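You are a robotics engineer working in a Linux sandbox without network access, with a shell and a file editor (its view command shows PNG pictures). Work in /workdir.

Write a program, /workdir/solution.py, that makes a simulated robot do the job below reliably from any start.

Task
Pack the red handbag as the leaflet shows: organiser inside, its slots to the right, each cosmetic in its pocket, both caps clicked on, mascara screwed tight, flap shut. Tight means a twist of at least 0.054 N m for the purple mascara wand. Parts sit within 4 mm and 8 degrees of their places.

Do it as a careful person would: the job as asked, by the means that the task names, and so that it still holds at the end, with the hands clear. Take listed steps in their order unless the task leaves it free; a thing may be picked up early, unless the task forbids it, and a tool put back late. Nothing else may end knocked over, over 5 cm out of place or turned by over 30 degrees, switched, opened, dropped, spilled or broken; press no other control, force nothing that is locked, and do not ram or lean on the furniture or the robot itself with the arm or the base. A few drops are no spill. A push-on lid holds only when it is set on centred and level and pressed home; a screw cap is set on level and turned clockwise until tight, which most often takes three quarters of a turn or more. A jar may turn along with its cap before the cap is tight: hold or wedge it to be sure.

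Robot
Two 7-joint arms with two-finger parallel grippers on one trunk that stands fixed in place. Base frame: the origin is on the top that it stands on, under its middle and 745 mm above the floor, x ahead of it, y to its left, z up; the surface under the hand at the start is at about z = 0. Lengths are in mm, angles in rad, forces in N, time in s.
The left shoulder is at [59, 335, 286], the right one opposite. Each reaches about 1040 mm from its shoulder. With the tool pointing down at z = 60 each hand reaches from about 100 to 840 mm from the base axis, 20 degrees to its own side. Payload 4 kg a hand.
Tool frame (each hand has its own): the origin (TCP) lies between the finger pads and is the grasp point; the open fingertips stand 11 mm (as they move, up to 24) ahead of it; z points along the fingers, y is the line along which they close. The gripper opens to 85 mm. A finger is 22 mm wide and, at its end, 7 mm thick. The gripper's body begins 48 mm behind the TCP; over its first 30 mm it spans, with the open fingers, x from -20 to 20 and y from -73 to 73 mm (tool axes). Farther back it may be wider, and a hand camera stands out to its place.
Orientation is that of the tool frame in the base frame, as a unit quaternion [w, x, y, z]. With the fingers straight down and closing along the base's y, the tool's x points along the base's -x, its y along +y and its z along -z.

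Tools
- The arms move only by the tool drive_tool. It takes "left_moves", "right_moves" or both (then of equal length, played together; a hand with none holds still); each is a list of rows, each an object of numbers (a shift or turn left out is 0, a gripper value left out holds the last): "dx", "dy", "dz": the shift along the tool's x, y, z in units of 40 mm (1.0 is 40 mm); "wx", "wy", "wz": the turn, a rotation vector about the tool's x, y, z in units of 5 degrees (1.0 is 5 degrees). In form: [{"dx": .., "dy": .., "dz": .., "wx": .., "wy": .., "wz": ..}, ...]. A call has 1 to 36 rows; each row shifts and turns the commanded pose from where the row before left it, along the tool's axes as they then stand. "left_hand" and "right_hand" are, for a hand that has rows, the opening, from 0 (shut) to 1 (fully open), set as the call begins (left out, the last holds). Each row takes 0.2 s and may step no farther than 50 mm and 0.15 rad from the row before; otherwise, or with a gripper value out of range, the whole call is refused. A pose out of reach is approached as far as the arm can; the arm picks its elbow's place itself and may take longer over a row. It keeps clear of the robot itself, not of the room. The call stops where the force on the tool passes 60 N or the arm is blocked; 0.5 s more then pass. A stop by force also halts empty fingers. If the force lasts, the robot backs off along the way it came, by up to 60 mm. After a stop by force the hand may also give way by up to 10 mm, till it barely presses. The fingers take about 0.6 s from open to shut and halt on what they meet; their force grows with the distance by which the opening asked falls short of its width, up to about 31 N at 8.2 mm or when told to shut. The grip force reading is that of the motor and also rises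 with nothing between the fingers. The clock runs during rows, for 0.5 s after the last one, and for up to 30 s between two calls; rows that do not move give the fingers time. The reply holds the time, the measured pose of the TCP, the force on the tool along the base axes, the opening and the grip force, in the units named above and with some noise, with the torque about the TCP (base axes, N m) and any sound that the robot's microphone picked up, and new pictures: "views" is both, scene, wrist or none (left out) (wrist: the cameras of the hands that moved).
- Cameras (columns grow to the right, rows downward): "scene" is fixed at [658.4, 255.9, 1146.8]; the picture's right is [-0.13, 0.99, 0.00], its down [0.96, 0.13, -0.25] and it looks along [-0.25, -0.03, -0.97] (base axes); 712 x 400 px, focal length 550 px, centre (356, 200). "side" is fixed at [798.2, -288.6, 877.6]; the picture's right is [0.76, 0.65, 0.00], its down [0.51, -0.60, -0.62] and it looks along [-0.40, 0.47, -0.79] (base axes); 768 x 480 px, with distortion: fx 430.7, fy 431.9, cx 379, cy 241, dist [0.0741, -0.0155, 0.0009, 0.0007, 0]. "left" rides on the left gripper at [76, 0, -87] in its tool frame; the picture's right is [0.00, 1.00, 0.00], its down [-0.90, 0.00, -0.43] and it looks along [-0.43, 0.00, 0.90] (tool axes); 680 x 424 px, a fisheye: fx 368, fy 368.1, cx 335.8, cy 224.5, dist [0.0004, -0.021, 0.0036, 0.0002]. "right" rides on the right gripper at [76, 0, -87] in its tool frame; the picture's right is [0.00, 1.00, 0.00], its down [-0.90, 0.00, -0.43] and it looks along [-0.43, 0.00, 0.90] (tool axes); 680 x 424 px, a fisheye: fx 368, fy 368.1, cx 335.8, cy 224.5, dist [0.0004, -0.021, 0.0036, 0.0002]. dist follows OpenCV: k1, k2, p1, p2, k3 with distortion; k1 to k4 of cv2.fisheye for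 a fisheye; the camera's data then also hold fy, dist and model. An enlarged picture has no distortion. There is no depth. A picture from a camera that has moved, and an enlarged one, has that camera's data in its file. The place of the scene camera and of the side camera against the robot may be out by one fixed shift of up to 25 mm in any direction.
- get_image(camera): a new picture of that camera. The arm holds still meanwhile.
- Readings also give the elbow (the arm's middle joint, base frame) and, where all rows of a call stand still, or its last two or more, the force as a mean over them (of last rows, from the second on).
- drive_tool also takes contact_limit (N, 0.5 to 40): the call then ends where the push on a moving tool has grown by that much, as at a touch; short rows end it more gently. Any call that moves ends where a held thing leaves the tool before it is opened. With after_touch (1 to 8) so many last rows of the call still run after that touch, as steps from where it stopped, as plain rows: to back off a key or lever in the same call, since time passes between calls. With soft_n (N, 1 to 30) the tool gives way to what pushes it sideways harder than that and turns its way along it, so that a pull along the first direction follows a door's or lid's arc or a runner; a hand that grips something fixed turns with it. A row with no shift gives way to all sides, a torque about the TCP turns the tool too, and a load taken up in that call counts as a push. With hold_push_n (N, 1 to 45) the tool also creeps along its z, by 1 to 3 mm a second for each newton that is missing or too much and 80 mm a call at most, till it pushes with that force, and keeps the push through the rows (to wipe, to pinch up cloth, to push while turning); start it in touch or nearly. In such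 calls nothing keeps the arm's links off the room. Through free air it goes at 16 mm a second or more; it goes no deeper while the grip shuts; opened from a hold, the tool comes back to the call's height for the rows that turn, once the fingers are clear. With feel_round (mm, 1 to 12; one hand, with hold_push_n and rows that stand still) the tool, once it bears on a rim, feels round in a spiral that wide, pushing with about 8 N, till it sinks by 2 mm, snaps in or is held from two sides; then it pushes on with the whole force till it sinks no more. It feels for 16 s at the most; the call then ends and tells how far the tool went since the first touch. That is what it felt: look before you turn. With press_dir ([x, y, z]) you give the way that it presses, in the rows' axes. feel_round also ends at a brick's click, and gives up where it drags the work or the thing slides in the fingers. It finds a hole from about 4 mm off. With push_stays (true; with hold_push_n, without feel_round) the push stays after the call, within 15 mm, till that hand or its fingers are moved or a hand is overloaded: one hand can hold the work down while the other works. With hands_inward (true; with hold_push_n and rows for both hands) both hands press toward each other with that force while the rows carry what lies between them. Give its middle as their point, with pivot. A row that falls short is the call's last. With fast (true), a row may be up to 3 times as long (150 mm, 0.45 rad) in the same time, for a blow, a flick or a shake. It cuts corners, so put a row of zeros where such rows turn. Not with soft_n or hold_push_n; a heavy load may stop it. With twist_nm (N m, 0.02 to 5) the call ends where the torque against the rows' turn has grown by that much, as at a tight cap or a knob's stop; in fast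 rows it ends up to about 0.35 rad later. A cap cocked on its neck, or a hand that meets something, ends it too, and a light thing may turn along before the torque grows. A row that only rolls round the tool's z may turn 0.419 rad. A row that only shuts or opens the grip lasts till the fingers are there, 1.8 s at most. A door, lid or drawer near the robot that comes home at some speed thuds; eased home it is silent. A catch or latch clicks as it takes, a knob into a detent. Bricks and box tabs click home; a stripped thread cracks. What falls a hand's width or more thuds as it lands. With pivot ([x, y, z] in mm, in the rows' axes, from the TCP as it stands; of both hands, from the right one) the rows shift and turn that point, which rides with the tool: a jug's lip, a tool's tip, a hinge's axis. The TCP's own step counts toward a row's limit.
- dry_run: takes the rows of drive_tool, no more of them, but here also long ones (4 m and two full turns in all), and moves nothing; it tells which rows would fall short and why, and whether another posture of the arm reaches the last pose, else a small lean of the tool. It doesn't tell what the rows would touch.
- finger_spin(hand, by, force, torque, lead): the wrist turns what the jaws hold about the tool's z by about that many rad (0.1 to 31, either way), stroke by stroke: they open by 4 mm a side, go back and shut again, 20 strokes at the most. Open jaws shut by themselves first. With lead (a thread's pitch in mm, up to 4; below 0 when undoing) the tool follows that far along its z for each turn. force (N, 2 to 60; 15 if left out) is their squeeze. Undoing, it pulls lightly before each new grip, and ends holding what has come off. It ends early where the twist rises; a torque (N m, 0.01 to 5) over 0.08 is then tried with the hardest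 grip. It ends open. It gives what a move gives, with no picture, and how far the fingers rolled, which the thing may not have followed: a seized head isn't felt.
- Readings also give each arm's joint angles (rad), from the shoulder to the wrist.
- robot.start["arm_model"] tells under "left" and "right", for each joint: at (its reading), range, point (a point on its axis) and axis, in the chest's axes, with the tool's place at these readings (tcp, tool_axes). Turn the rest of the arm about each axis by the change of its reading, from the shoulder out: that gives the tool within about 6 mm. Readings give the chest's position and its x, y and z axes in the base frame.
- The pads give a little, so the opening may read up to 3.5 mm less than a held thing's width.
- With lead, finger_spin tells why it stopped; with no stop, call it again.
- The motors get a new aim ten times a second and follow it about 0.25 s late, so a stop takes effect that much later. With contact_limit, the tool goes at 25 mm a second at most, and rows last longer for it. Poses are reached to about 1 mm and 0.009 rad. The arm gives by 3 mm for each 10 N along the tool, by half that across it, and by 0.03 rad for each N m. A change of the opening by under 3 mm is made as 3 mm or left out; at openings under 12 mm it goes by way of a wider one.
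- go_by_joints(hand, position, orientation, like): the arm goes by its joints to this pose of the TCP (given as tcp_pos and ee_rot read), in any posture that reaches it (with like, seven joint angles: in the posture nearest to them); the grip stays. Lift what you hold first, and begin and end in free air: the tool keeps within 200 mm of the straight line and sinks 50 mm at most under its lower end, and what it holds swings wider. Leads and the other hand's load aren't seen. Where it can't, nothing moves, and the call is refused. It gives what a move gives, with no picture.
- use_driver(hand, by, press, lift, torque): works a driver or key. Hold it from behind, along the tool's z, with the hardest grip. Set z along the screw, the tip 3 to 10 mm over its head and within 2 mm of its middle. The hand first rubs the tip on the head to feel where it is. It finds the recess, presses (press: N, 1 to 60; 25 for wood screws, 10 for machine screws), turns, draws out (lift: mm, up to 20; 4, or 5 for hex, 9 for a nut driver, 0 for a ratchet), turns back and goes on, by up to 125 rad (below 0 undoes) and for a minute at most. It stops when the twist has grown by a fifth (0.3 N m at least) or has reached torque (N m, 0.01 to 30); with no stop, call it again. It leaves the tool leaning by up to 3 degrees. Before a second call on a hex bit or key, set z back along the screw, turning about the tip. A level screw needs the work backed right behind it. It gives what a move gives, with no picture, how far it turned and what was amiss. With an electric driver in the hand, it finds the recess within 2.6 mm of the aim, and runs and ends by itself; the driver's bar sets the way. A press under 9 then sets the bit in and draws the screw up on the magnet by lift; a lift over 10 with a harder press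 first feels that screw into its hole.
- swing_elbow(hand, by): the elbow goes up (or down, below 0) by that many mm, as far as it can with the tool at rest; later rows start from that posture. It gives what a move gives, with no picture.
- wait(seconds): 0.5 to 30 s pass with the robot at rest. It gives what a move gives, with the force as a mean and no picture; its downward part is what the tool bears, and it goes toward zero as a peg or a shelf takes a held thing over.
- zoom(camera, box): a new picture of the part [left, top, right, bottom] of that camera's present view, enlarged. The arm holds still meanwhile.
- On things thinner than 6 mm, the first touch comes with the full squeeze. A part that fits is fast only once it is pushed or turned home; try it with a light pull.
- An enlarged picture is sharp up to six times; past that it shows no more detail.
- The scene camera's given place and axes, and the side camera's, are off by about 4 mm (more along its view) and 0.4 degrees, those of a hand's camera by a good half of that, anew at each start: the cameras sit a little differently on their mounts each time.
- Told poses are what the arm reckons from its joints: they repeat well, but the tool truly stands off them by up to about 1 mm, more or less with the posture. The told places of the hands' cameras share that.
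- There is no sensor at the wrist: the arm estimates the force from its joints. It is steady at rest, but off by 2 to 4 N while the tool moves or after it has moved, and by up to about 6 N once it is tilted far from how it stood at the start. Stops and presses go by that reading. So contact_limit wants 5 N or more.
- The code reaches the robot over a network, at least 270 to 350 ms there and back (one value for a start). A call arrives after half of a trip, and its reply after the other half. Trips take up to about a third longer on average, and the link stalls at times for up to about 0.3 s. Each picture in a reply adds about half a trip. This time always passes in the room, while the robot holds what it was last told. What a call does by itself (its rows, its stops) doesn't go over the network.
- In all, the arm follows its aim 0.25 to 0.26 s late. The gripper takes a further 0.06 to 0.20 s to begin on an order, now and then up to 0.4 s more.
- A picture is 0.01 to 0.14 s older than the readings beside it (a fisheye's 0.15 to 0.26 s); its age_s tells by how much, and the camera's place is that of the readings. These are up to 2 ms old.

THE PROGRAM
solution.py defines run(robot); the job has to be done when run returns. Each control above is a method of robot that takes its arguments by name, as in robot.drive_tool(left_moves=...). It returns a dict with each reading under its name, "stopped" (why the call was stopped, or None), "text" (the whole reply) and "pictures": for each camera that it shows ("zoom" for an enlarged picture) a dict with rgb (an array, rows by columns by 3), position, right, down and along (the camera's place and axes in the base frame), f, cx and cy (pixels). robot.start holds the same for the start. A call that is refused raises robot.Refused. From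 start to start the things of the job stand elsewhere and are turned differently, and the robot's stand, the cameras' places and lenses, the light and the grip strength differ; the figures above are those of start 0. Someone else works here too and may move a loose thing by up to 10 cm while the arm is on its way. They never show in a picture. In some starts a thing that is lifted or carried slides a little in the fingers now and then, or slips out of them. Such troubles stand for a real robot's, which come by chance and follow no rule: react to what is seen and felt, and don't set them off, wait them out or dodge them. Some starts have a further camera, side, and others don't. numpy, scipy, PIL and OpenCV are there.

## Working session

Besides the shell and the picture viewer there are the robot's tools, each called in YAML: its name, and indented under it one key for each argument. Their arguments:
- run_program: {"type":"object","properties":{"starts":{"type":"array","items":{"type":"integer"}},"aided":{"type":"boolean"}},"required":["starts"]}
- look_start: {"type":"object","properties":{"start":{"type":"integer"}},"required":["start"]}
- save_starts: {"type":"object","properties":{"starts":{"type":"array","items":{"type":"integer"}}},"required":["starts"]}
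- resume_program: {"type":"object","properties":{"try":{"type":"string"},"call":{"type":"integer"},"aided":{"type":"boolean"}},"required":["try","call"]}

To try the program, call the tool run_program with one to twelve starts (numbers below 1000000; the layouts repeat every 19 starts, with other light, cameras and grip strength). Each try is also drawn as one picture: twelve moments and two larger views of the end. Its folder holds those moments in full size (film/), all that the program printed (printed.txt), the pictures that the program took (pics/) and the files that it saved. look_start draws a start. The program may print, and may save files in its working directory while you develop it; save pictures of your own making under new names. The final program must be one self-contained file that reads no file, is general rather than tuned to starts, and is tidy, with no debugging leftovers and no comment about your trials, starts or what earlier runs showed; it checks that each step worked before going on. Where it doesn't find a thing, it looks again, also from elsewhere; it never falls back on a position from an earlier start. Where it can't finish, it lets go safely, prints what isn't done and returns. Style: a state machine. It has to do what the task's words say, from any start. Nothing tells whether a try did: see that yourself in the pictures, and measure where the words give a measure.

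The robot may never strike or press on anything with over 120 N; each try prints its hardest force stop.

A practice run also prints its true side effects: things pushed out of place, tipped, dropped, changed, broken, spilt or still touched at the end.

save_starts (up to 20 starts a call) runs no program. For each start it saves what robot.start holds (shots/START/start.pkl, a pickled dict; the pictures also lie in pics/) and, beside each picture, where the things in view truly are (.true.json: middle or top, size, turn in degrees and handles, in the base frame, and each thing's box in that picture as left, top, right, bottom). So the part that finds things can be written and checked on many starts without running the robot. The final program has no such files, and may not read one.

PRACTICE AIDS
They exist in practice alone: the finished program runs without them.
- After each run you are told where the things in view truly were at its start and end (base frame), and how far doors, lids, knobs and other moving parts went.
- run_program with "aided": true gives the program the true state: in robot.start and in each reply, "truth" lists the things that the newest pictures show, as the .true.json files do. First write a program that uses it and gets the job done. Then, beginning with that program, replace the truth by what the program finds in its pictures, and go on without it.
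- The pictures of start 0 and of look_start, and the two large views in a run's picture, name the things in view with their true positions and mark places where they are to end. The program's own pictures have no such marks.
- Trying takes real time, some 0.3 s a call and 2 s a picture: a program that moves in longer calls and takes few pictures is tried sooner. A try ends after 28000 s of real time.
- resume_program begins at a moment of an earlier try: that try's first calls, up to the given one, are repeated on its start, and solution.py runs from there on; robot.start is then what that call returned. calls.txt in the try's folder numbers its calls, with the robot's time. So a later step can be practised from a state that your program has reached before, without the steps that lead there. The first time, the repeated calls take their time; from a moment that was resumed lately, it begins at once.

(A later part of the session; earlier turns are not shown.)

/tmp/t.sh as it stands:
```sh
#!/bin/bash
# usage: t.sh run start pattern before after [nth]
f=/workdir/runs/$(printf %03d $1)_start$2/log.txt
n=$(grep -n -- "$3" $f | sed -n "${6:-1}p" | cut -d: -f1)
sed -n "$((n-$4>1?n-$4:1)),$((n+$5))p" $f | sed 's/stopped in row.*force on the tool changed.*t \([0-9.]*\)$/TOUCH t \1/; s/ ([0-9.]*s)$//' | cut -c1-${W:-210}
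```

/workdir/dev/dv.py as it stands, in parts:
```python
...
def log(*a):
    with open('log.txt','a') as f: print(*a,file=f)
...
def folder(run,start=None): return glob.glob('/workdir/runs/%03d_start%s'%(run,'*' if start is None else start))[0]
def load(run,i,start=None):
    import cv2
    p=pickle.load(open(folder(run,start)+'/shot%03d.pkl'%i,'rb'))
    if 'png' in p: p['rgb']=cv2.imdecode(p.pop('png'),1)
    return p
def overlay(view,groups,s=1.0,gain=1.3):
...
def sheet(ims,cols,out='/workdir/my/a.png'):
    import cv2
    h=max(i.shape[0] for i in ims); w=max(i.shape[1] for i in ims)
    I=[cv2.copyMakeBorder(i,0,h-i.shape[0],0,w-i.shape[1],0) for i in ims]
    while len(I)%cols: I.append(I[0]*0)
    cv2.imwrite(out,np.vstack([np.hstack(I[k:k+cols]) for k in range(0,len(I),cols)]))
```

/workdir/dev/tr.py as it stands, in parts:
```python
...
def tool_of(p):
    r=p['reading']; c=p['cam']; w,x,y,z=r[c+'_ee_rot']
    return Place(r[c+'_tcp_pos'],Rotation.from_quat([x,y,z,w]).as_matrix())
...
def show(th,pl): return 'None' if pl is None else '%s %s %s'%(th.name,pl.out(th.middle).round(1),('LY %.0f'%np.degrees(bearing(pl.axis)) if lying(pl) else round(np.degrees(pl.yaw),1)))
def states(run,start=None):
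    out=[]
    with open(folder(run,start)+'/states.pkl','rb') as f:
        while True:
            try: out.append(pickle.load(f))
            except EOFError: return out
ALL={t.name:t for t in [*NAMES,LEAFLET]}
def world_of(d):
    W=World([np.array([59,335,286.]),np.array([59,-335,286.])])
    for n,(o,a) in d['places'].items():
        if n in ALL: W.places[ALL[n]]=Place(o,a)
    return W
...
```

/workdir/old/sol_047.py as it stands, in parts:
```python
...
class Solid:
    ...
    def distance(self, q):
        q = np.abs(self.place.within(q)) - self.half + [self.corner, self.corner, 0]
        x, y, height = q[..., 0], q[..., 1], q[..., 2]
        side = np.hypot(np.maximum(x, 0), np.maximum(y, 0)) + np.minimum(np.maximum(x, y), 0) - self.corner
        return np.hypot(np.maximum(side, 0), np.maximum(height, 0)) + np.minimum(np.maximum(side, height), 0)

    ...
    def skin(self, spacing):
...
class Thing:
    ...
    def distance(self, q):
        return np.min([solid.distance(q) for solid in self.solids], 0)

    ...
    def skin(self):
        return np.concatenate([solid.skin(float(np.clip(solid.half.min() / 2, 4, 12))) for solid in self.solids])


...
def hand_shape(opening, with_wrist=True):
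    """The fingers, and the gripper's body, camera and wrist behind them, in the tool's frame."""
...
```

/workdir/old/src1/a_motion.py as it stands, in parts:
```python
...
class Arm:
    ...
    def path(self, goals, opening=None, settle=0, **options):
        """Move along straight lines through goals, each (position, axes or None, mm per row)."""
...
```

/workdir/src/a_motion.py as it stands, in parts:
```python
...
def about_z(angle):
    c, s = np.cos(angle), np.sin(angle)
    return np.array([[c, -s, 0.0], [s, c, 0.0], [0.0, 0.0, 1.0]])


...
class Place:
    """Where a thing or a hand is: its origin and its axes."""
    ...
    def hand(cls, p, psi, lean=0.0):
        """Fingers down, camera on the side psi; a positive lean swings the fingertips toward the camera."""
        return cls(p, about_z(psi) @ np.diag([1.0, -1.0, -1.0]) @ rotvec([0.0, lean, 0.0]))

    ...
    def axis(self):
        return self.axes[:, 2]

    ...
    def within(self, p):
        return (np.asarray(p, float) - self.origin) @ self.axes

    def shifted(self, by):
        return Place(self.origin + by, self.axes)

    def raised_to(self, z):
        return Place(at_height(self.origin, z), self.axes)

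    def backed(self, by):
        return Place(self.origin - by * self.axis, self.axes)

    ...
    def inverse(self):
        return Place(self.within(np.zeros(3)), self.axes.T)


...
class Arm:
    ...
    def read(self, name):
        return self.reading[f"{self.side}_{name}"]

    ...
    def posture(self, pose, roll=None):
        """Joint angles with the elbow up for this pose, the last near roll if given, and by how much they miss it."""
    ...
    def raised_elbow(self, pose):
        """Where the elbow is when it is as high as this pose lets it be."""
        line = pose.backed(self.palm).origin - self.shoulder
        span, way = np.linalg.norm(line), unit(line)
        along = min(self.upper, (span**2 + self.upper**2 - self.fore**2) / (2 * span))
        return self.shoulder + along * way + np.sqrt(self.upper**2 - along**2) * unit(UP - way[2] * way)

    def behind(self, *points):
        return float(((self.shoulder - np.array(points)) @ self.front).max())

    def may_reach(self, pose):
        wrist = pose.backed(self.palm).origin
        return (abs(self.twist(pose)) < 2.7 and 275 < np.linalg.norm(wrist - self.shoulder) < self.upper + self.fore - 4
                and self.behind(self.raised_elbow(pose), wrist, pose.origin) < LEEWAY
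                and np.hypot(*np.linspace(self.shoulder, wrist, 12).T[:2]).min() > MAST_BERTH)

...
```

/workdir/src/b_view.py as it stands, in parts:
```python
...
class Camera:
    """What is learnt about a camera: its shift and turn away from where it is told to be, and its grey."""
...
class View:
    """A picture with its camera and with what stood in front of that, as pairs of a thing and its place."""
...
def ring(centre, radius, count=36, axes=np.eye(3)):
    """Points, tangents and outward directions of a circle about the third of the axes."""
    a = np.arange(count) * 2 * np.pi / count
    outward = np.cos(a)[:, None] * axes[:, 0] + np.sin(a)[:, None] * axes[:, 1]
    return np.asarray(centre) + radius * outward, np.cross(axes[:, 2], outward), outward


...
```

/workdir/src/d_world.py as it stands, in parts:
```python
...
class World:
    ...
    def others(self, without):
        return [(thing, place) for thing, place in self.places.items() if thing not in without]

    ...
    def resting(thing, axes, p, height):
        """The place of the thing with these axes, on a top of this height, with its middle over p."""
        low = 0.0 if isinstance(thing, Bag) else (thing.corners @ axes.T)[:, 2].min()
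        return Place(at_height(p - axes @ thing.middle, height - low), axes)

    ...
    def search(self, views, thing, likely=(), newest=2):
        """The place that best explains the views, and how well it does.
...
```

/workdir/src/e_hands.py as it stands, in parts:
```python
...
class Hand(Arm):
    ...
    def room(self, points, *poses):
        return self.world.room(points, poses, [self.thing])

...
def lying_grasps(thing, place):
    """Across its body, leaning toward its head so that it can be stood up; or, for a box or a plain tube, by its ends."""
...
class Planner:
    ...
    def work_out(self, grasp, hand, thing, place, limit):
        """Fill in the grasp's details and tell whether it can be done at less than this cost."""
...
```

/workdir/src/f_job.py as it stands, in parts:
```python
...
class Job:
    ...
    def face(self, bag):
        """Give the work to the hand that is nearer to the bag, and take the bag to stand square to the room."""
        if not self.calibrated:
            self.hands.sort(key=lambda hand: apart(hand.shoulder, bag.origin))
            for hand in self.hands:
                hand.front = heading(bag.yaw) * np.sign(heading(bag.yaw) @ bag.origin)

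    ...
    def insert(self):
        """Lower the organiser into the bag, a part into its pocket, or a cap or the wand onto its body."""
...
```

```bash
cd /workdir; W=330 /tmp/t.sh 53 113 "held up" 28 16; echo; W=260 /tmp/t.sh 53 111 "fingers met" 8 22
```

```text
 #45 swing l 0 {'by': 300.0} [35.6, 153.5, 267.8] F [0.9, -0.9, -0.5] op 85.3 E [127, 372, 699]  left hand out of reach, approached as far as the arm can: row 1 t 113.6
 #46 swing l 0 {'by': 300.0} [35.6, 153.5, 267.8] F [1.0, -0.8, -1.8] op 85.3 E [79, 369, 705]  left hand out of reach, approached as far as the arm can: row 1 t 115.5
 #47 drive l 4  [36.0, 153.1, 145.5] F [0.2, -0.9, -0.1] op 85.3 E [3, 247, 695]   t 117.1
 #48 shot 12 left 
 #49 drive l 3  [36.6, 152.8, 207.6] F [1.5, -1.3, -0.1] op 85.3 E [35, 321, 706]   t 119.3
 #50 drive l 9 {'left_hand': 1.0} [311.0, 95.9, 228.8] F [0.9, -2.0, -0.2] op 85.3 E [184, 127, 633]   t 122.1
 #51 shot 13 left 
    search perfume -> perfume [143.6 258.4  11.5] LY -178 0.85 TRUE [145.0, 258.0, 11.0] -88.0 t90
    refit perfume [143.1 258.5  11.5] LY -178 share 0.55 moved [-0.5 -0.1  0. ] TRUE [145.0, 258.0, 11.0] -88.0 t90 ov027
== GRASP perfume call 51 t 122.1
    plan perfume right cost 8.18 direct False tcp [143. 251.  31.] psi -178 axis [-0.01  0.34 -0.94] open 37 out 1 landing perfume [270.8  71.3  33.5] LY 162
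 #52 drive l 31  [282.0, 599.9, 401.0] F [1.8, -0.9, -1.1] op 85.3 E [271, 291, 648]   t 139.1
    ELBOW sim [344. 313. 596.] [-3.11 -0.73 -1.13  1.44 -0.71  1.95  0.99] real [-3.007, -0.52, -1.361, 1.449, -0.525, 1.78, 0.754]
 #53 swing l 0 {'by': 300.0} [282.3, 599.8, 400.9] F [-0.1, -1.1, -0.6] op 85.3 E [190, 299, 685]  left hand out of reach, approached as far as the arm can: row 1 t 140.8
 #54 swing l 0 {'by': 300.0} [282.3, 599.9, 400.9] F [0.3, -0.6, 0.2] op 85.3 E [169, 306, 692]  left hand out of reach, approached as far as the arm can: row 1 t 142.2
 #55 drive r 29 {'right_hand': 0.44} [143.0, 227.1, 282.9] F [-0.2, 2.3, 0.6] op 37.1 E [124, -175, 672]   t 150.2
    NEAR flap 10
 #56 drive r 6  [144.4, 226.9, 96.5] F [0.4, 1.7, 1.7] op 37.1 E [144, -89, 621]   t 152.3
 #57 shot 14 right 
    refit perfume [144.3 260.8  11.5] LY -178 share 0.89 moved [1.2 2.1 0. ] TRUE [145.0, 258.0, 11.0] -88.0 t90 ov028
    NEAR flap 9
 #58 drive r 2  [145.5, 232.1, 92.6] F [-0.7, 2.3, 0.2] op 37.1 E [147, -85, 617]   t 154.1
 #59 drive r 18 {'contact_limit': 6.0} [145.0, 252.9, 31.8] F [0.6, 0.9, 1.4] op 37.1 E [150, -39, 576]   t 158.6
 #60 drive r 1 {'right_hand': 0.0} [144.7, 253.0, 32.4] F [-0.7, 1.5, 1.9] op 22.9 E [148, -39, 576]   t 159.8
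    NEAR flap 8
 #61 drive r 9  [145.4, 252.9, 180.4] F [0.5, 1.0, 0.3] op 22.3 E [136, -118, 641]   t 162.4
== SET_DOWN perfume call 61 t 162.4
 #62 drive r 4  [145.3, 253.0, 185.1] F [1.4, 2.1, -0.2] op 22.3 E [135, -120, 642]  right hand out of reach, approached as far as the arm can: row 1 (row 1: the arm would meet the other arm; short by 31.0 mm and 0.0 rad) t 163.6
!! TROUBLE the right hand was held up on its way
== RECOVER perfume call 62 t 163.6
    plan none
    plan perfume left cost 2.30 direct False tcp [276.  74.  51.] psi -158 axis [ 0.43  0.18 -0.88] open 37 out 1 landing perfume [270.8  71.3  62. ] -179.9
== SET_DOWN perfume call 62 t 163.6
 #63 drive r 4  [145.2, 252.9, 184.8] F [1.3, 2.2, -0.3] op 22.3 E [135, -120, 642]  right hand out of reach, approached as far as the arm can: row 1 (row 1: the arm would meet the other arm; short by 34.0 mm and 0.0 rad) t 168.4
!! TROUBLE the right hand was held up on its way
== RECOVER perfume call 63 t 168.4
    plan none
    plan perfume left cost 2.00 direct False tcp [271.  71.  48.] psi -78 axis [-0.15  0.69 -0.71] open 37 out 1 landing perfume [270.8  71.3  62. ] 160.1
== SET_DOWN perfume call 63 t 168.4
 #64 drive r 4  [145.2, 252.9, 184.8] F [1.3, 2.2, -0.2] op 22.3 E [135, -120, 642]  right hand out of reach, approached as far as the arm can: row 1 (row 1: the arm would meet the other arm; short by 34.0 mm and 0.0 rad) t 173.1
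!! TROUBLE the right hand was held up on its way
== RECOVER perfume call 64 t 173.1
    plan none
    plan perfume left cost 2.00 direct False tcp [271.  -9.  48.] psi -118 axis [-0.33 -0.63 -0.71] open 37 out 1 landing perfume [270.8  71.3  62. ] -139.9
== SET_DOWN perfume call 64 t 173.1

== GRASP mascara call 69 t 156.7
    plan mascara left cost 0.05 direct True tcp [364.  31.  80.] psi 59 axis [ 0.  0. -1.] open 30 out 1 landing None
 #70 drive l 25 {'left_hand': 0.35} [363.7, 31.2, 188.0] F [-0.6, -0.4, 1.8] op 29.5 E [143, 174, 668]   t 163.8
 #71 drive l 2  [363.9, 30.7, 150.1] F [-2.9, 0.2, 1.1] op 29.5 E [152, 154, 657]   t 165.1
 #72 shot 17 left 
    refit mascara [363.1  31.8  41. ] -1.1 share 0.96 moved [-1.2  0.4  0. ] TRUE [364.0, 31.0, 41.0] 89.0 t0 ov034
 #73 drive l 2  [362.9, 32.2, 145.2] F [0.4, -3.8, 2.3] op 29.5 E [153, 152, 656]   t 166.8
 #74 drive l 18 {'contact_limit': 6.0} [363.5, 32.2, 135.8] F [-2.4, -2.2, 1.1] op 29.5 E [156, 147, 652] TOUCH t 168.5
!! TROUBLE the fingers met something on their way to the mascara
== RECOVER mascara call 74 t 168.5
 #75 drive l 5  [363.3, 32.1, 175.4] F [-3.0, -1.1, 1.0] op 29.5 E [142, 166, 665]   t 170.3
== FIND mascara call 75 t 170.3
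 #76 drive l 2  [362.8, 32.3, 188.4] F [-1.9, -0.4, 2.0] op 29.5 E [138, 172, 668]   t 171.7
 #77 drive l 7 {'left_hand': 1.0} [339.2, -7.9, 334.7] F [-1.3, -2.3, 2.7] op 85.1 E [94, 156, 667]   t 173.9
 #78 shot 18 left 
    search mascara -> mascara [363.7  31.9  41. ] -1.1 1.00 TRUE [364.0, 31.0, 41.0] 89.0 t0
 #79 drive l 7 {'left_hand': 1.0} [446.4, 81.0, 193.7] F [-2.1, -0.4, 0.9] op 85.1 E [185, 170, 654]   t 176.9
 #80 shot 19 left 
 #81 drive l 9 {'left_hand': 1.0} [245.6, -103.2, 179.9] F [-0.7, -0.6, 3.2] op 85.1 E [67, -9, 535]   t 180.6
 #82 drive l 2  [245.2, -103.3, 167.1] F [1.3, -2.0, 1.6] op 85.1 E [66, -12, 532]   t 181.8
 #83 shot 20 left 
    search mascara -> mascara [363.2  31.3  41. ] -1.1 1.00 TRUE [364.0, 31.0, 41.0] 89.0 t0
    refit mascara [363.1  31.4  41. ] -1.1 share 0.68 moved [-0.   0.1  0. ] TRUE [364.0, 31.0, 41.0] 89.0 t0 ov035
== GRASP mascara call 83 t 181.8
    plan mascara left cost 0.06 direct True tcp [363.  31.  80.] psi 74 axis [ 0.  0. -1.] open 30 out 1 landing None
 #84 drive l 2  [245.2, -103.1, 190.4] F [-1.1, -0.3, 3.1] op 85.1 E [67, -5, 540]   t 184.7
 #85 drive l 7 {'left_hand': 0.35} [363.1, 31.9, 187.2] F [-1.1, -0.1, 3.5] op 30.8 E [133, 164, 665]   t 187.0
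 #86 drive l 2  [363.2, 31.4, 150.1] F [2.3, 0.0, 1.7] op 30.8 E [143, 145, 654]   t 188.2
 #87 shot 21 left 
    refit mascara [363.1  31.7  41. ] -1.1 share 0.96 moved [-0.   0.3  0. ] TRUE [364.0, 31.0, 41.0] 89.0 t0 ov036
 #88 drive l 2  [362.5, 31.4, 144.4] F [-2.0, -1.3, 2.7] op 30.8 E [147, 144, 653]   t 190.0
```

```bash
cd /workdir && for d in runs/0[3-5]*_start{18,37,56,75,94,113}; do [ -f $d/log.txt ] && { echo $d; grep "plan perfume [lr]" $d/log.txt | head -4 | cut -c1-190; }; done; grep -l "would meet" runs/04*/log.txt runs/05*/log.txt; W=200 /tmp/t.sh 53 113 "== FIND perfume" 0 9; python3 - <<'E'
import cv2
a=cv2.imread('/workdir/runs/053_start113/film.png'); print(a.shape)
E
ls runs/053_start113/film
```

```text
runs/032_start18
    plan perfume right cost 4.08 direct False tcp [155. 254.  30.] psi -178 axis [ 0.25  0.18 -0.95] open 37 out 1 landing perfume [270.6  -8.6  62. ] -140.3 (0.6s)
    plan perfume right cost 6.63 direct False tcp [151. 254.  31.] psi -178 axis [-0.    0.17 -0.98] open 37 out 1 landing perfume [270.8  71.4  33.5] LY -39 (2.3s)
runs/033_start18
runs/034_start18
    plan perfume right cost 4.22 direct False tcp [155. 250.  32.] psi -178 axis [ 0.25  0.34 -0.91] open 37 out 1 landing perfume [271.1  71.4  62. ] 99.8 (0.6s)
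runs/037_start56
runs/041_start56
    plan perfume right cost 5.80 direct False tcp [154. 250.  32.] psi -178 axis [ 0.25  0.34 -0.91] open 31 out 3 landing perfume [271.  -10.1  62. ] -140.2 (0.7s)
    plan perfume right cost 3.87 direct False tcp [110.  48.  30.] psi 154 axis [ 0.16 -0.27 -0.95] open 37 out 1 landing perfume [310.9 -30.1  62. ] 179.8 (4.9s)
    plan perfume left cost 0.00 direct True tcp [311. -30.  90.] psi -90 axis [ 0.  0. -1.] open 37 out 1 landing None (0.1s)
    plan perfume left cost 0.05 direct True tcp [354.  49.  90.] psi -75 axis [ 0.  0. -1.] open 37 out 1 landing None (0.1s)
runs/045_start75
    plan perfume right cost 4.22 direct False tcp [154. 250.  32.] psi -178 axis [ 0.25  0.34 -0.91] open 37 out 1 landing perfume [270.6 -10.9  62. ] -140.0 (0.7s)
    plan perfume left cost 0.00 direct True tcp [271. -11.  90.] psi -90 axis [ 0.  0. -1.] open 37 out 1 landing None (0.1s)
runs/046_start94
    plan perfume right cost 4.22 direct False tcp [155. 250.  32.] psi -178 axis [ 0.25  0.34 -0.91] open 37 out 1 landing perfume [271.  -11.5  62. ] -140.0 (0.7s)
    plan perfume left cost 0.00 direct True tcp [271. -12.  90.] psi -90 axis [ 0.  0. -1.] open 37 out 1 landing None (0.2s)
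runs/053_start113
    plan perfume right cost 8.18 direct False tcp [143. 251.  31.] psi -178 axis [-0.01  0.34 -0.94] open 37 out 1 landing perfume [270.8  71.3  33.5] LY 162 (7.4s)
    plan perfume left cost 2.30 direct False tcp [276.  74.  51.] psi -158 axis [ 0.43  0.18 -0.88] open 37 out 1 landing perfume [270.8  71.3  62. ] -179.9 (0.7s)
    plan perfume left cost 2.00 direct False tcp [271.  71.  48.] psi -78 axis [-0.15  0.69 -0.71] open 37 out 1 landing perfume [270.8  71.3  62. ] 160.1 (0.5s)
    plan perfume left cost 2.00 direct False tcp [271.  -9.  48.] psi -118 axis [-0.33 -0.63 -0.71] open 37 out 1 landing perfume [270.8  71.3  62. ] -139.9 (0.4s)
runs/053_start113/log.txt
== FIND perfume call 42 t 101.4
 #43 drive l 2  [325.5, 290.6, 268.5] F [0.3, 0.4, 0.2] op 85.3 E [0, 441, 688]   t 103.8
 #44 drive l 34 {'left_hand': 1.0} [35.1, 153.6, 267.8] F [2.0, -2.1, -0.8] op 85.3 E [224, 357, 673]   t 111.8
 #45 swing l 0 {'by': 300.0} [35.6, 153.5, 267.8] F [0.9, -0.9, -0.5] op 85.3 E [127, 372, 699]  left hand out of reach, approached as far as the arm can: row 1 t 113.6
 #46 swing l 0 {'by': 300.0} [35.6, 153.5, 267.8] F [1.0, -0.8, -1.8] op 85.3 E [79, 369, 705]  left hand out of reach, approached as far as the arm can: row 1 t 115.5
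 #47 drive l 4  [36.0, 153.1, 145.5] F [0.2, -0.9, -0.1] op 85.3 E [3, 247, 695]   t 117.1
 #48 shot 12 left 
 #49 drive l 3  [36.6, 152.8, 207.6] F [1.5, -1.3, -0.1] op 85.3 E [35, 321, 706]   t 119.3
 #50 drive l 9 {'left_hand': 1.0} [311.0, 95.9, 228.8] F [0.9, -2.0, -0.2] op 85.3 E [184, 127, 633]   t 122.1
 #51 shot 13 left 
(1000, 1280, 3)
00_0s.png
01_13s.png
02_27s.png
03_43s.png
04_62s.png
05_74s.png
06_93s.png
07_112s.png
08_139s.png
09_159s.png
10_190s.png
11_213s.png
```

```bash
cd /workdir && cat > /tmp/q.py <<'E'
import sys; sys.path.insert(0,'/workdir/dev')
exec(open('/workdir/dev/tr.py').read())
d=[x for x in states(46,94) if x['state']=='grasp' and x['thing']=='perfume'][0]; W=world_of(d)
import re
L=open(folder(46,94)+'/log.txt').read().split('\n'); k=[i for i,l in enumerate(L) if l.startswith('== GRASP perfume')][0]
print('\n'.join(l[:170] for l in L[k:k+14]))
sh=[int(re.match(r' #\d+ shot (\d+)',x)[1]) for x in L[k:k+14] if re.match(r' #\d+ shot',x)][0]
p=load(46,sh,94); hover=tool_of(p); H=hand_shape(37)
for name,q in [('up',hover.shifted(170*UP)),('up',hover.shifted(85*UP)),('hover',hover),('mid',hover.backed(-35)),('pose',hover.backed(-70)),('out',hover.backed(-70).shifted(70*UP)),('out',hover.backed(-70).shifted(140*UP))]:
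    out=[]
    for n,s in enumerate(H.solids):
        pts=q.out(s.skin(5.))
        for th,pl in W.others([PERFUME]):
            dist=th.distance(pl.within(pts))
            if dist.min()<9: out.append((n,th.name,round(dist.min()),q.within(pts[dist.argmin()]).round().tolist(),pts[dist.argmin()].round().tolist()))
    print(name,q.origin.round(),out)
E
python3 /tmp/q.py; cp runs/053_start113/film/09_159s.png my/a.png
```

```text
== GRASP perfume call 48 t 119.3
    plan perfume right cost 4.22 direct False tcp [155. 250.  32.] psi -178 axis [ 0.25  0.34 -0.91] open 37 out 1 landing perfume [271.  -11.5  62. ] -140.0 (0.7s)
 #49 drive l 4  [245.4, 114.2, 241.4] F [0.1, -0.3, 0.1] op 85.2 E [82, 181, 679]   t 123.4
 #50 drive l 22  [284.5, 599.0, 400.1] F [-0.4, -0.5, 0.3] op 85.2 E [97, 346, 705]   t 128.8
    NEAR robot -3
 #51 drive r 27 {'right_hand': 0.44} [137.6, 226.8, 284.7] F [1.1, -1.3, -0.8] op 37.6 E [100, -171, 674]   t 136.2
 #52 drive r 6  [137.4, 225.3, 96.2] F [0.8, -0.3, -0.5] op 37.6 E [79, -77, 621]   t 138.2
 #53 shot 14 right 
    refit perfume [145.2 257.4  11.5] LY -178 share 0.59 moved [-0.3  0.1  0. ] TRUE [145.0, 258.0, 11.0] -88.0 t90 ov028 (0.0s)
    borne_out perfume 0.93 (0.0s)
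 #54 drive r 4  [148.0, 239.8, 59.0] F [-1.0, -0.3, -1.8] op 37.6 E [78, -47, 597]   t 140.4
 #55 drive r 9 {'contact_limit': 6.0} [153.7, 250.4, 32.7] F [-1.2, -0.1, -1.0] op 37.6 E [73, -26, 577]   t 143.1
 #56 drive r 1 {'right_hand': 0.0} [153.7, 250.5, 33.0] F [-1.1, -0.4, -0.7] op 22.4 E [73, -27, 577]   t 144.3
 #57 drive r 9  [154.5, 250.7, 182.5] F [-0.4, 0.8, -3.2] op 22.4 E [113, -112, 642]   t 146.9
up [137. 225. 266.] [(8, 'robot', 8, [18.0, 70.0, -47.0], [107.0, 276.0, 329.0])]
up [137. 225. 181.] [(8, 'robot', 8, [18.0, 70.0, -47.0], [107.0, 276.0, 244.0])]
hover [137. 225.  96.] []
mid [146. 237.  64.] []
pose [155. 249.  33.] []
out [155. 249. 103.] [(13, 'robot', 8, [66.0, 50.0, -120.0], [60.0, 259.0, 213.0])]
out [155. 249. 173.] [(8, 'robot', 4, [21.0, 67.0, -61.0], [117.0, 292.0, 246.0]), (13, 'robot', 8, [71.0, 50.0, -120.0], [55.0, 259.0, 282.0])]
```

View /workdir/my/a.png

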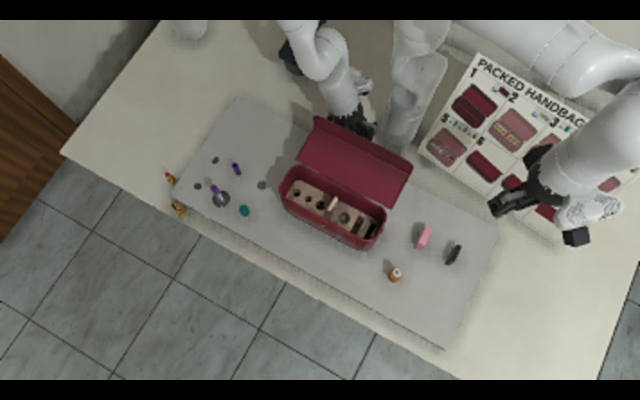

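```bash
cd /workdir && cat > /tmp/why.py <<'E'
import sys,time; sys.path.insert(0,'/workdir/dev')
exec(open('/workdir/dev/tr.py').read())
def job_at(run,start,state,thing,nth=0):
    class R:
        start=pickle.load(open(folder(run,start)+'/start.pkl','rb'))
        class Refused(Exception): pass
    d=[x for x in states(run,start) if x['state']==state and x['thing']==thing][nth]
    J=Job(R())
    for n,(o,a) in d['places'].items():
        if n in ALL: J.places[ALL[n]]=Place(o,a)
    J.face(J.places[BAG]); J.packed=[ALL[n] for n in d['packed']]
    return J
def text(g): return None if g is None else '%s cost %.2f tcp %s axis %s open %.0f out %d landing %s'%(g.hand.side,g.cost,g.pose.origin.round(),g.pose.axis.round(2),g.opening,len(g.way_out),show(g.thing,g.landing))
if __name__=='__main__':
    J=job_at(int(sys.argv[1]),int(sys.argv[2]),'grasp',sys.argv[3]); th=ALL[sys.argv[3]]; pl=J.places[th]; P=J.planner; W=J.world
    for g in lying_grasps(th,pl):
      for h in J.hands:
        pose,hover=g.pose,g.pose.backed(70); skin=hand_shape(round(g.width+8)).skin
        if W.room(skin,[pose],[th],2.)<-3: continue
        if not h.may_reach(pose) and h is J.hands[0]: continue
        wrist=pose.backed(h.palm).origin
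        print(h.side[0],'%.2f'%g.cost,pose.origin.round(),pose.axis.round(2),'may',h.may_reach(pose),h.may_reach(hover),h.may_reach(hover.raised_to(195)),'behind %.0f mast %.0f'%(h.behind(h.raised_elbow(pose),wrist),np.hypot(*np.linspace(h.shoulder, hover.backed(h.palm).origin, 12).T[:2]).min()),'room %.1f %.1f'%(W.room(skin,[pose],[th],9.),W.room(skin,[pose.backed(8),hover,hover.shifted(170*UP)],[th],9.)),'ok',P.work_out(g,h,th,pl,99),'%.2f'%g.cost)
E
python3 /tmp/why.py 53 113 perfume | head -50
```

```text
Traceback (most recent call last):
  File "/tmp/why.py", line 15, in <module>
    J=job_at(int(sys.argv[1]),int(sys.argv[2]),'grasp',sys.argv[3]); th=ALL[sys.argv[3]]; pl=J.places[th]; P=J.planner; W=J.world
  File "/tmp/why.py", line 4, in job_at
    class R:
  File "/tmp/why.py", line 5, in R
    start=pickle.load(open(folder(run,start)+'/start.pkl','rb'))
                                      ^^^^^
NameError: name 'start' is not defined. Did you mean: 'apart'?
```

```bash
cd /workdir && python3 - <<'E'
s=open('/tmp/why.py').read()
s=s.replace("""    class R:
        start=pickle.load(open(folder(run,start)+'/start.pkl','rb'))
""","""    first=pickle.load(open(folder(run,start)+'/start.pkl','rb'))
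    class R:
        start=first
""")
open('/tmp/why.py','w').write(s)
E
python3 /tmp/why.py 53 113 perfume > /tmp/o.txt; wc -l /tmp/o.txt; sort -k2 -n /tmp/o.txt | head -40
```

```text
22 /tmp/o.txt
r 2.79 [158. 259.  31.] [ 0.  0. -1.] may True True True behind -54 mast 116 room -2.4 -2.5 ok False 2.79
r 2.87 [153. 256.  30.] [ 0.25  0.18 -0.95] may False False False behind -7 mast 60 room -1.9 -2.2 ok False 2.87
r 3.13 [158. 256.  31.] [-0.01  0.17 -0.98] may True True True behind -57 mast 126 room -2.5 -2.3 ok False 3.13
r 3.22 [152. 251.  32.] [ 0.25  0.34 -0.91] may False False False behind -8 mast 60 room -1.3 -2.1 ok False 3.22
r 3.22 [152. 251.  32.] [ 0.25  0.34 -0.91] may False False False behind -8 mast 60 room 2.0 2.5 ok False 3.22
r 3.48 [158. 252.  31.] [-0.01  0.34 -0.94] may True True True behind -61 mast 134 room -2.1 -2.5 ok False 3.48
r 3.48 [158. 252.  31.] [-0.01  0.34 -0.94] may True True True behind -61 mast 134 room -2.4 -2.5 ok False 3.48
r 3.99 [167. 259.  31.] [ 0.  0. -1.] may True True True behind -60 mast 121 room -2.4 -2.2 ok False 3.99
r 4.07 [162. 256.  30.] [ 0.25  0.18 -0.95] may False False False behind -12 mast 66 room -2.4 -2.3 ok False 4.07
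r 4.19 [155. 251.  33.] [ 0.46  0.32 -0.83] may False False False behind 50 mast 6 room 2.0 -0.1 ok False 4.19
r 4.19 [155. 251.  33.] [ 0.46  0.32 -0.83] may False False False behind 50 mast 6 room 2.0 -0.1 ok False 4.19
r 4.33 [143. 255.  31.] [-0.01  0.17 -0.98] may True True True behind -48 mast 116 room -2.3 -2.3 ok False 4.33
r 4.33 [167. 256.  31.] [-0.01  0.17 -0.98] may True True True behind -62 mast 131 room -2.4 -4.4 ok False 4.33
r 4.33 [167. 256.  31.] [-0.01  0.17 -0.98] may True True True behind -62 mast 131 room -2.5 -2.5 ok False 4.33
r 4.42 [137. 251.  32.] [ 0.25  0.34 -0.91] may False False False behind 3 mast 49 room 0.9 -0.3 ok False 4.42
r 4.42 [137. 251.  32.] [ 0.25  0.34 -0.91] may False False False behind 3 mast 49 room 2.0 -0.3 ok False 4.42
r 4.42 [161. 252.  32.] [ 0.25  0.34 -0.91] may False False False behind -14 mast 67 room -2.5 -2.2 ok False 4.42
r 4.42 [161. 252.  32.] [ 0.25  0.34 -0.91] may False False False behind -14 mast 67 room 2.0 8.6 ok False 4.42
r 4.68 [143. 251.  31.] [-0.01  0.34 -0.94] may True True True behind -52 mast 125 room -2.5 -2.4 ok False 4.68
r 4.68 [143. 251.  31.] [-0.01  0.34 -0.94] may True True True behind -52 mast 125 room 2.0 8.6 ok True 7.18
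r 4.68 [167. 252.  31.] [-0.01  0.34 -0.94] may True True True behind -67 mast 140 room -2.2 -2.0 ok False 4.68
r 4.68 [167. 252.  31.] [-0.01  0.34 -0.94] may True True True behind -67 mast 140 room -2.5 -2.4 ok False 4.68
```

```bash
cd /workdir && grep -l "60 N\|blocked" runs/04[0-9]*/log.txt runs/05*/log.txt; grep -n "TROUBLE" runs/047_start109/log.txt | head -3; W=250 /tmp/t.sh 47 109 "TROUBLE" 16 3 2; grep -n "MAST" old/sol_047.py | head -3
```

```text
runs/049_start4/log.txt
73:!! TROUBLE the organiser is no longer where it was
94:!! TROUBLE the organiser is not between the fingers
119:!! TROUBLE the organiser is not between the fingers
    search organiser -> organiser [280.7 158.2  72. ] -1.8 0.85 TRUE [279.0, 158.0, 72.0] 88.0 t0
 #22 drive l 9 {'left_hand': 1.0} [354.6, 223.8, 224.8] F [-0.4, 0.5, -0.4] op 84.8 E [96, 287, 703]   t 53.2
 #23 shot 10 left 
 #24 drive l 11 {'left_hand': 1.0} [136.3, 52.5, 204.2] F [1.4, -0.2, 0.1] op 84.8 E [66, 332, 707]   t 57.0
 #25 shot 11 left 
    search organiser -> organiser [278.2 157.5  72. ] -1.8 0.88 TRUE [279.0, 158.0, 72.0] 88.0 t0
    refit organiser [279.1 157.3  72. ] -2.3 share 0.61 moved [ 0.9 -0.2  0. ] TRUE [279.0, 158.0, 72.0] 88.0 t0 ov029
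== GRASP organiser call 25 t 57.0
    plan organiser left cost 2.91 direct False tcp [279. 157. 119.] psi 88 axis [ 0.  0. -1.] open 58 out 3 landing organiser [281.7 111.4  72. ] -81.1
 #26 drive l 19 {'left_hand': 0.68} [279.4, 157.5, 189.4] F [-1.1, -1.2, -0.8] op 58.0 E [81, 290, 704]   t 70.3
 #27 shot 12 left 
    refit organiser [278.9 157.7  72. ] -1.7 share 0.93 moved [-0.2  0.3  0. ] TRUE [279.0, 158.0, 72.0] 88.0 t0 ov030
 #28 drive l 4  [278.7, 157.5, 148.9] F [-0.6, -0.2, -1.2] op 58.0 E [98, 252, 698]   t 72.4
 #29 drive l 9 {'contact_limit': 6.0} [278.6, 158.0, 119.5] F [-0.8, -0.1, -0.8] op 58.0 E [116, 226, 690]   t 75.0
 #30 drive l 1 {'left_hand': 0.0} [278.8, 158.0, 119.6] F [-0.8, 0.5, -0.4] op 38.0 E [116, 226, 690]   t 77.0
 #31 drive l 1 {'left_hand': 0.64} [278.8, 158.0, 119.5] F [-1.2, -0.9, -0.6] op 54.0 E [116, 226, 690]   t 78.2
!! TROUBLE the organiser is not between the fingers
== RECOVER organiser call 31 t 78.2
 #32 drive l 5  [278.9, 157.9, 170.4] F [-1.5, 1.0, -1.5] op 54.0 E [88, 273, 702]   t 80.0
== FIND organiser call 32 t 80.0
132:MAST_BERTH = 110.0
230:                and np.hypot(*np.linspace(self.shoulder, wrist, 12).T[:2]).min() > MAST_BERTH)
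```

```bash
cd /workdir && grep -n "TROUBLE" runs/04[1-7]*/log.txt | grep -i "held up\|stopped\|refused\|elbow" | cut -c1-150 | awk -F: '!s[$1]++' | head -20; grep -h -o "row [0-9]*: [^)]*)" runs/0[3-5]*/log.txt | sed 's/row [0-9]*: //; s/; short.*//; s/[0-9]\+/N/g' | sort | uniq -c | sort -rn | head
```

```text
runs/046_start95/log.txt:174:!! TROUBLE the left hand was held up on its way
runs/046_start96/log.txt:183:!! TROUBLE go_by_joints was refused: it found no way there; nothing moved
     26 the arm would meet the other arm
      9 joint N, N at its end (N is at the shoulder)
      8 joint N at its end (N is at the shoulder)
      2 the arm would meet the robot's body
```

```bash
cd /workdir && grep -n "robot's body" runs/0[3-5]*/log.txt | cut -c1-330; W=250 /tmp/t.sh 46 95 "held up" 8 3;  W=250 /tmp/t.sh 46 96 "refused" 8 3; grep -c "other arm" runs/0[3-5]*/log.txt | grep -v ":0"
```

```text
runs/031_start10/log.txt:106: #57 drive l 20  [257.4, 144.4, 314.8] F [0.6, 1.9, -0.8] op 22.2 E [26, -87, 333]  left hand out of reach, approached as far as the arm can: row 15 (row 15: the arm would meet the robot's body; short by 11.0 mm and 0.105 rad) t 130.5
runs/031_start10/log.txt:145: #73 drive l 3  [257.6, 144.3, 409.2] F [1.4, 0.1, -1.8] op 22.2 E [5, -65, 421]  left hand out of reach, approached as far as the arm can: row 2 (row 2: the arm would meet the robot's body; short by 31.0 mm and 0.0 rad) t 155.7
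    borne_out perfume 0.55
== CHOOSE perfume call 81 t 169.1
== GRASP mascara call 81 t 169.1
    plan mascara left cost 0.05 direct True tcp [369.  35.  80.] psi 60 axis [ 0.  0. -1.] open 30 out 1 landing None
 #82 drive l 25 {'left_hand': 0.35} [371.3, 34.5, 187.4] F [1.8, -2.2, -0.9] op 30.0 E [398, 346, 536]   t 176.6
    ELBOW sim [209. 243. 670.] [ 3.56 -0.43  2.75  1.77  0.19  0.99 -1.93] real [3.061, -0.951, 1.595, 1.778, 0.963, 1.429, -2.695]
 #83 swing l 0 {'by': 300.0} [371.3, 34.5, 187.6] F [1.7, -2.2, -0.8] op 30.0 E [398, 345, 536]  left hand out of reach, approached as far as the arm can: row 1 t 177.8
 #84 drive l 2  [371.3, 34.5, 187.6] F [1.7, -2.3, -0.7] op 30.0 E [398, 345, 536]  left hand out of reach, approached as far as the arm can: row 1 (row 1: joint 1 at its end (1 is at the shoulder); short by 38.0 mm and 0.017 rad) t 178.8
!! TROUBLE the left hand was held up on its way
== RECOVER mascara call 84 t 178.8
== FIND mascara call 84 t 178.8
 #85 drive l 7 {'left_hand': 1.0} [372.1, 33.7, 190.1] F [1.7, -1.9, -0.7] op 84.6 E [398, 345, 537]  left hand out of reach, approached as far as the arm can: row 1 (row 1: joint 1 at its end (1 is at the shoulder); short by 22.0 mm and 0.052 rad) t
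    refit mascara [366.6  20.3  30. ] LY -139 share 0.86 moved [ 0.4 -0.2  0. ] TRUE [366.0, 20.0, 30.0] -49.0 t90 ov047
 #83 drive l 3  [354.0, 21.8, 80.7] F [-0.1, -0.2, 2.8] op 24.0 E [156, 133, 645]   t 170.2
 #84 drive l 9 {'contact_limit': 6.0} [363.7, 22.6, 52.1] F [-1.0, -0.7, 2.8] op 24.0 E [168, 109, 627]   t 172.8
 #85 drive l 1 {'left_hand': 0.0} [363.7, 22.6, 52.2] F [-0.9, -0.7, 2.8] op 15.6 E [168, 110, 627]   t 174.0
 #86 drive l 8  [363.2, 22.7, 179.4] F [-0.1, 0.9, 0.2] op 15.6 E [138, 208, 681]   t 176.5
== SET_DOWN mascara call 86 t 176.5
 #87 drive l 2  [363.4, 22.7, 195.7] F [-0.9, 0.7, 0.5] op 15.6 E [135, 217, 684]   t 177.8
 #88 drive l 5  [362.9, 23.0, 360.6] F [0.9, -0.7, -0.5] op 15.6 E [104, 274, 701]   t 179.6
!! TROUBLE go_by_joints was refused: it found no way there; nothing moved
== RECOVER mascara call 88 t 179.6
== SET_DOWN mascara call 88 t 179.6
 #89 drive l 2  [362.9, 23.0, 360.2] F [1.0, -0.7, -0.4] op 15.6 E [104, 274, 701]   t 181.3
runs/032_start18/log.txt:16
runs/053_start113/log.txt:10
```

```bash
cd /workdir && cat > /tmp/q.py <<'E'
import sys; sys.path.insert(0,'/workdir/dev')
exec(open('/workdir/dev/tr.py').read())
s=pickle.load(open('/workdir/shots/0/start.pkl','rb')); ims=[]
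p=s['pictures']['side']; v=View(p,Camera(p))
pts=np.concatenate([ring([0,0,z],35,12)[0] for z in range(0,901,100)])
ims.append(overlay(v,[(pts,0,0,0,np.ones(len(pts),bool))]))
for run,st,i in ((53,113,12),(53,113,13),(49,4,26)):
    p=load(run,i,st); p2=dict(p); v=View(p,Camera(p)); ims.append(overlay(v,[(pts,0,0,0,((pts-v.eye)@v.told_axes[2])>20)],s=480/v.height))
sheet(ims,2)
class R: start=s
a=Arm(R,'left'); print(a.upper,a.fore,a.palm)
E
python3 /tmp/q.py
```

```text
420.79264489769787 314.4168252495404 309.5
```

View /workdir/my/a.png

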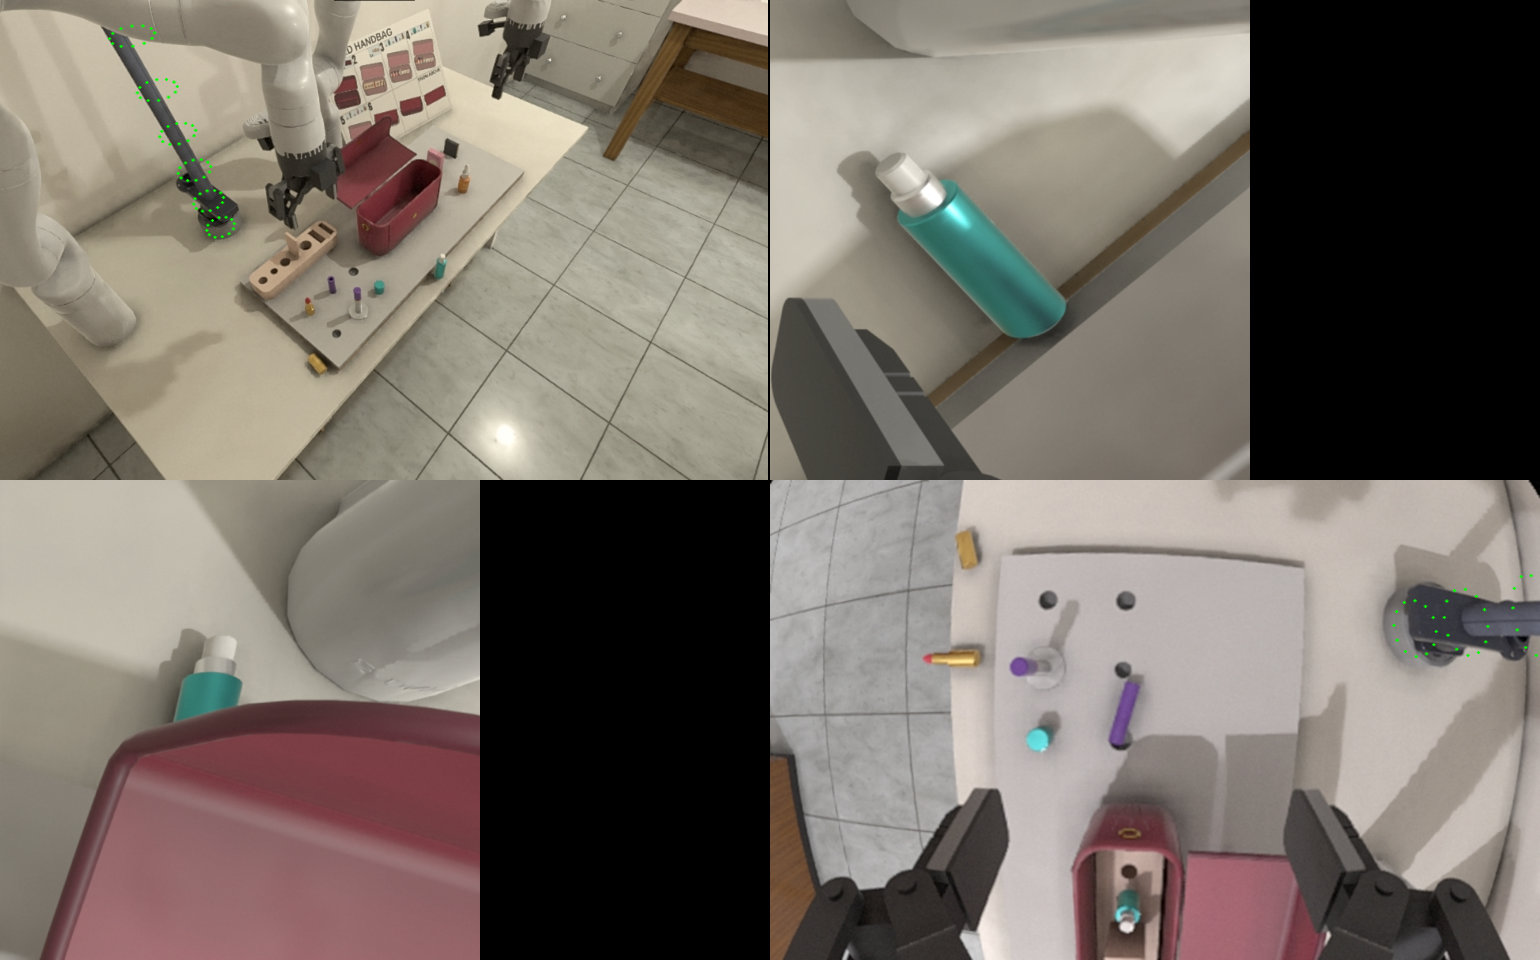

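```bash
cd /workdir && grep "plan mascara" runs/046_start96/log.txt | head -3 | cut -c1-200; cat > /tmp/q.py <<'E'
exec(open('/tmp/why.py').read().split("if __name__")[0])
J=job_at(46,96,'set_down','mascara'); d=[x for x in states(46,96) if x['state']=='set_down'][0]; hold=Place(*d['hold'][:2]); h=J.hands[0]
import re
l=[l for l in open(folder(46,96)+'/log.txt') if 'plan mascara' in l and 'False' in l][0]
m=re.search(r'landing mascara \[(.*)\] (\S+)',l); p=np.array(m[1].split(),float)
land=J.world.resting(MASCARA,about_z(np.radians(float(m[2]))),p,22.)
for up in (0,35,150,280):
    pose=land.shifted(up*UP)@hold.inverse(); w=pose.backed(h.palm).origin; e=h.raised_elbow(pose)
    links=np.concatenate([np.linspace(a,b,8) for a,b in((h.shoulder,e),(e,w),(w,pose.origin))])
    print(pose.origin.round(),w.round(),e.round(),np.hypot(links[:,0]+.1*links[:,2],links[:,1]).min().round(),h.posture(pose))
E
python3 /tmp/q.py
```

```text
    plan mascara left cost 0.03 direct True tcp [384.  45.  80.] psi 73 axis [ 0.  0. -1.] open 30 out 1 landing None (0.3s)
    plan mascara left cost 3.22 direct False tcp [363.  22.  52.] psi -138 axis [ 0.3   0.05 -0.95] open 24 out 1 landing mascara [257.3 -12.2  53. ] 118.5 (4.1s)
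[240. -26.  54.] [   6. -212.  134.] [ 20. -64. 411.] 66.0 (array([ 1.74,  1.26,  0.13,  1.41,  0.69,  1.59, -2.74]), 0.023600632712855205)
[240. -26.  89.] [   6. -212.  169.] [ 21. -54. 440.] 69.0 (array([ 1.72,  1.19,  0.08,  1.44,  0.72,  1.64, -2.73]), 0.0030599118525252394)
[240. -26. 204.] [   6. -212.  284.] [ 26. -10. 524.] 79.0 (array([ 1.8 ,  0.97,  0.23,  1.5 ,  0.69,  1.7 , -2.54]), 0.028787634471806108)
[240. -26. 334.] [   6. -212.  414.] [ 31.  47. 590.] 83.0 (array([ 1.88,  0.77,  0.37,  1.44,  0.73,  1.85, -2.29]), 0.07740862652916243)
```

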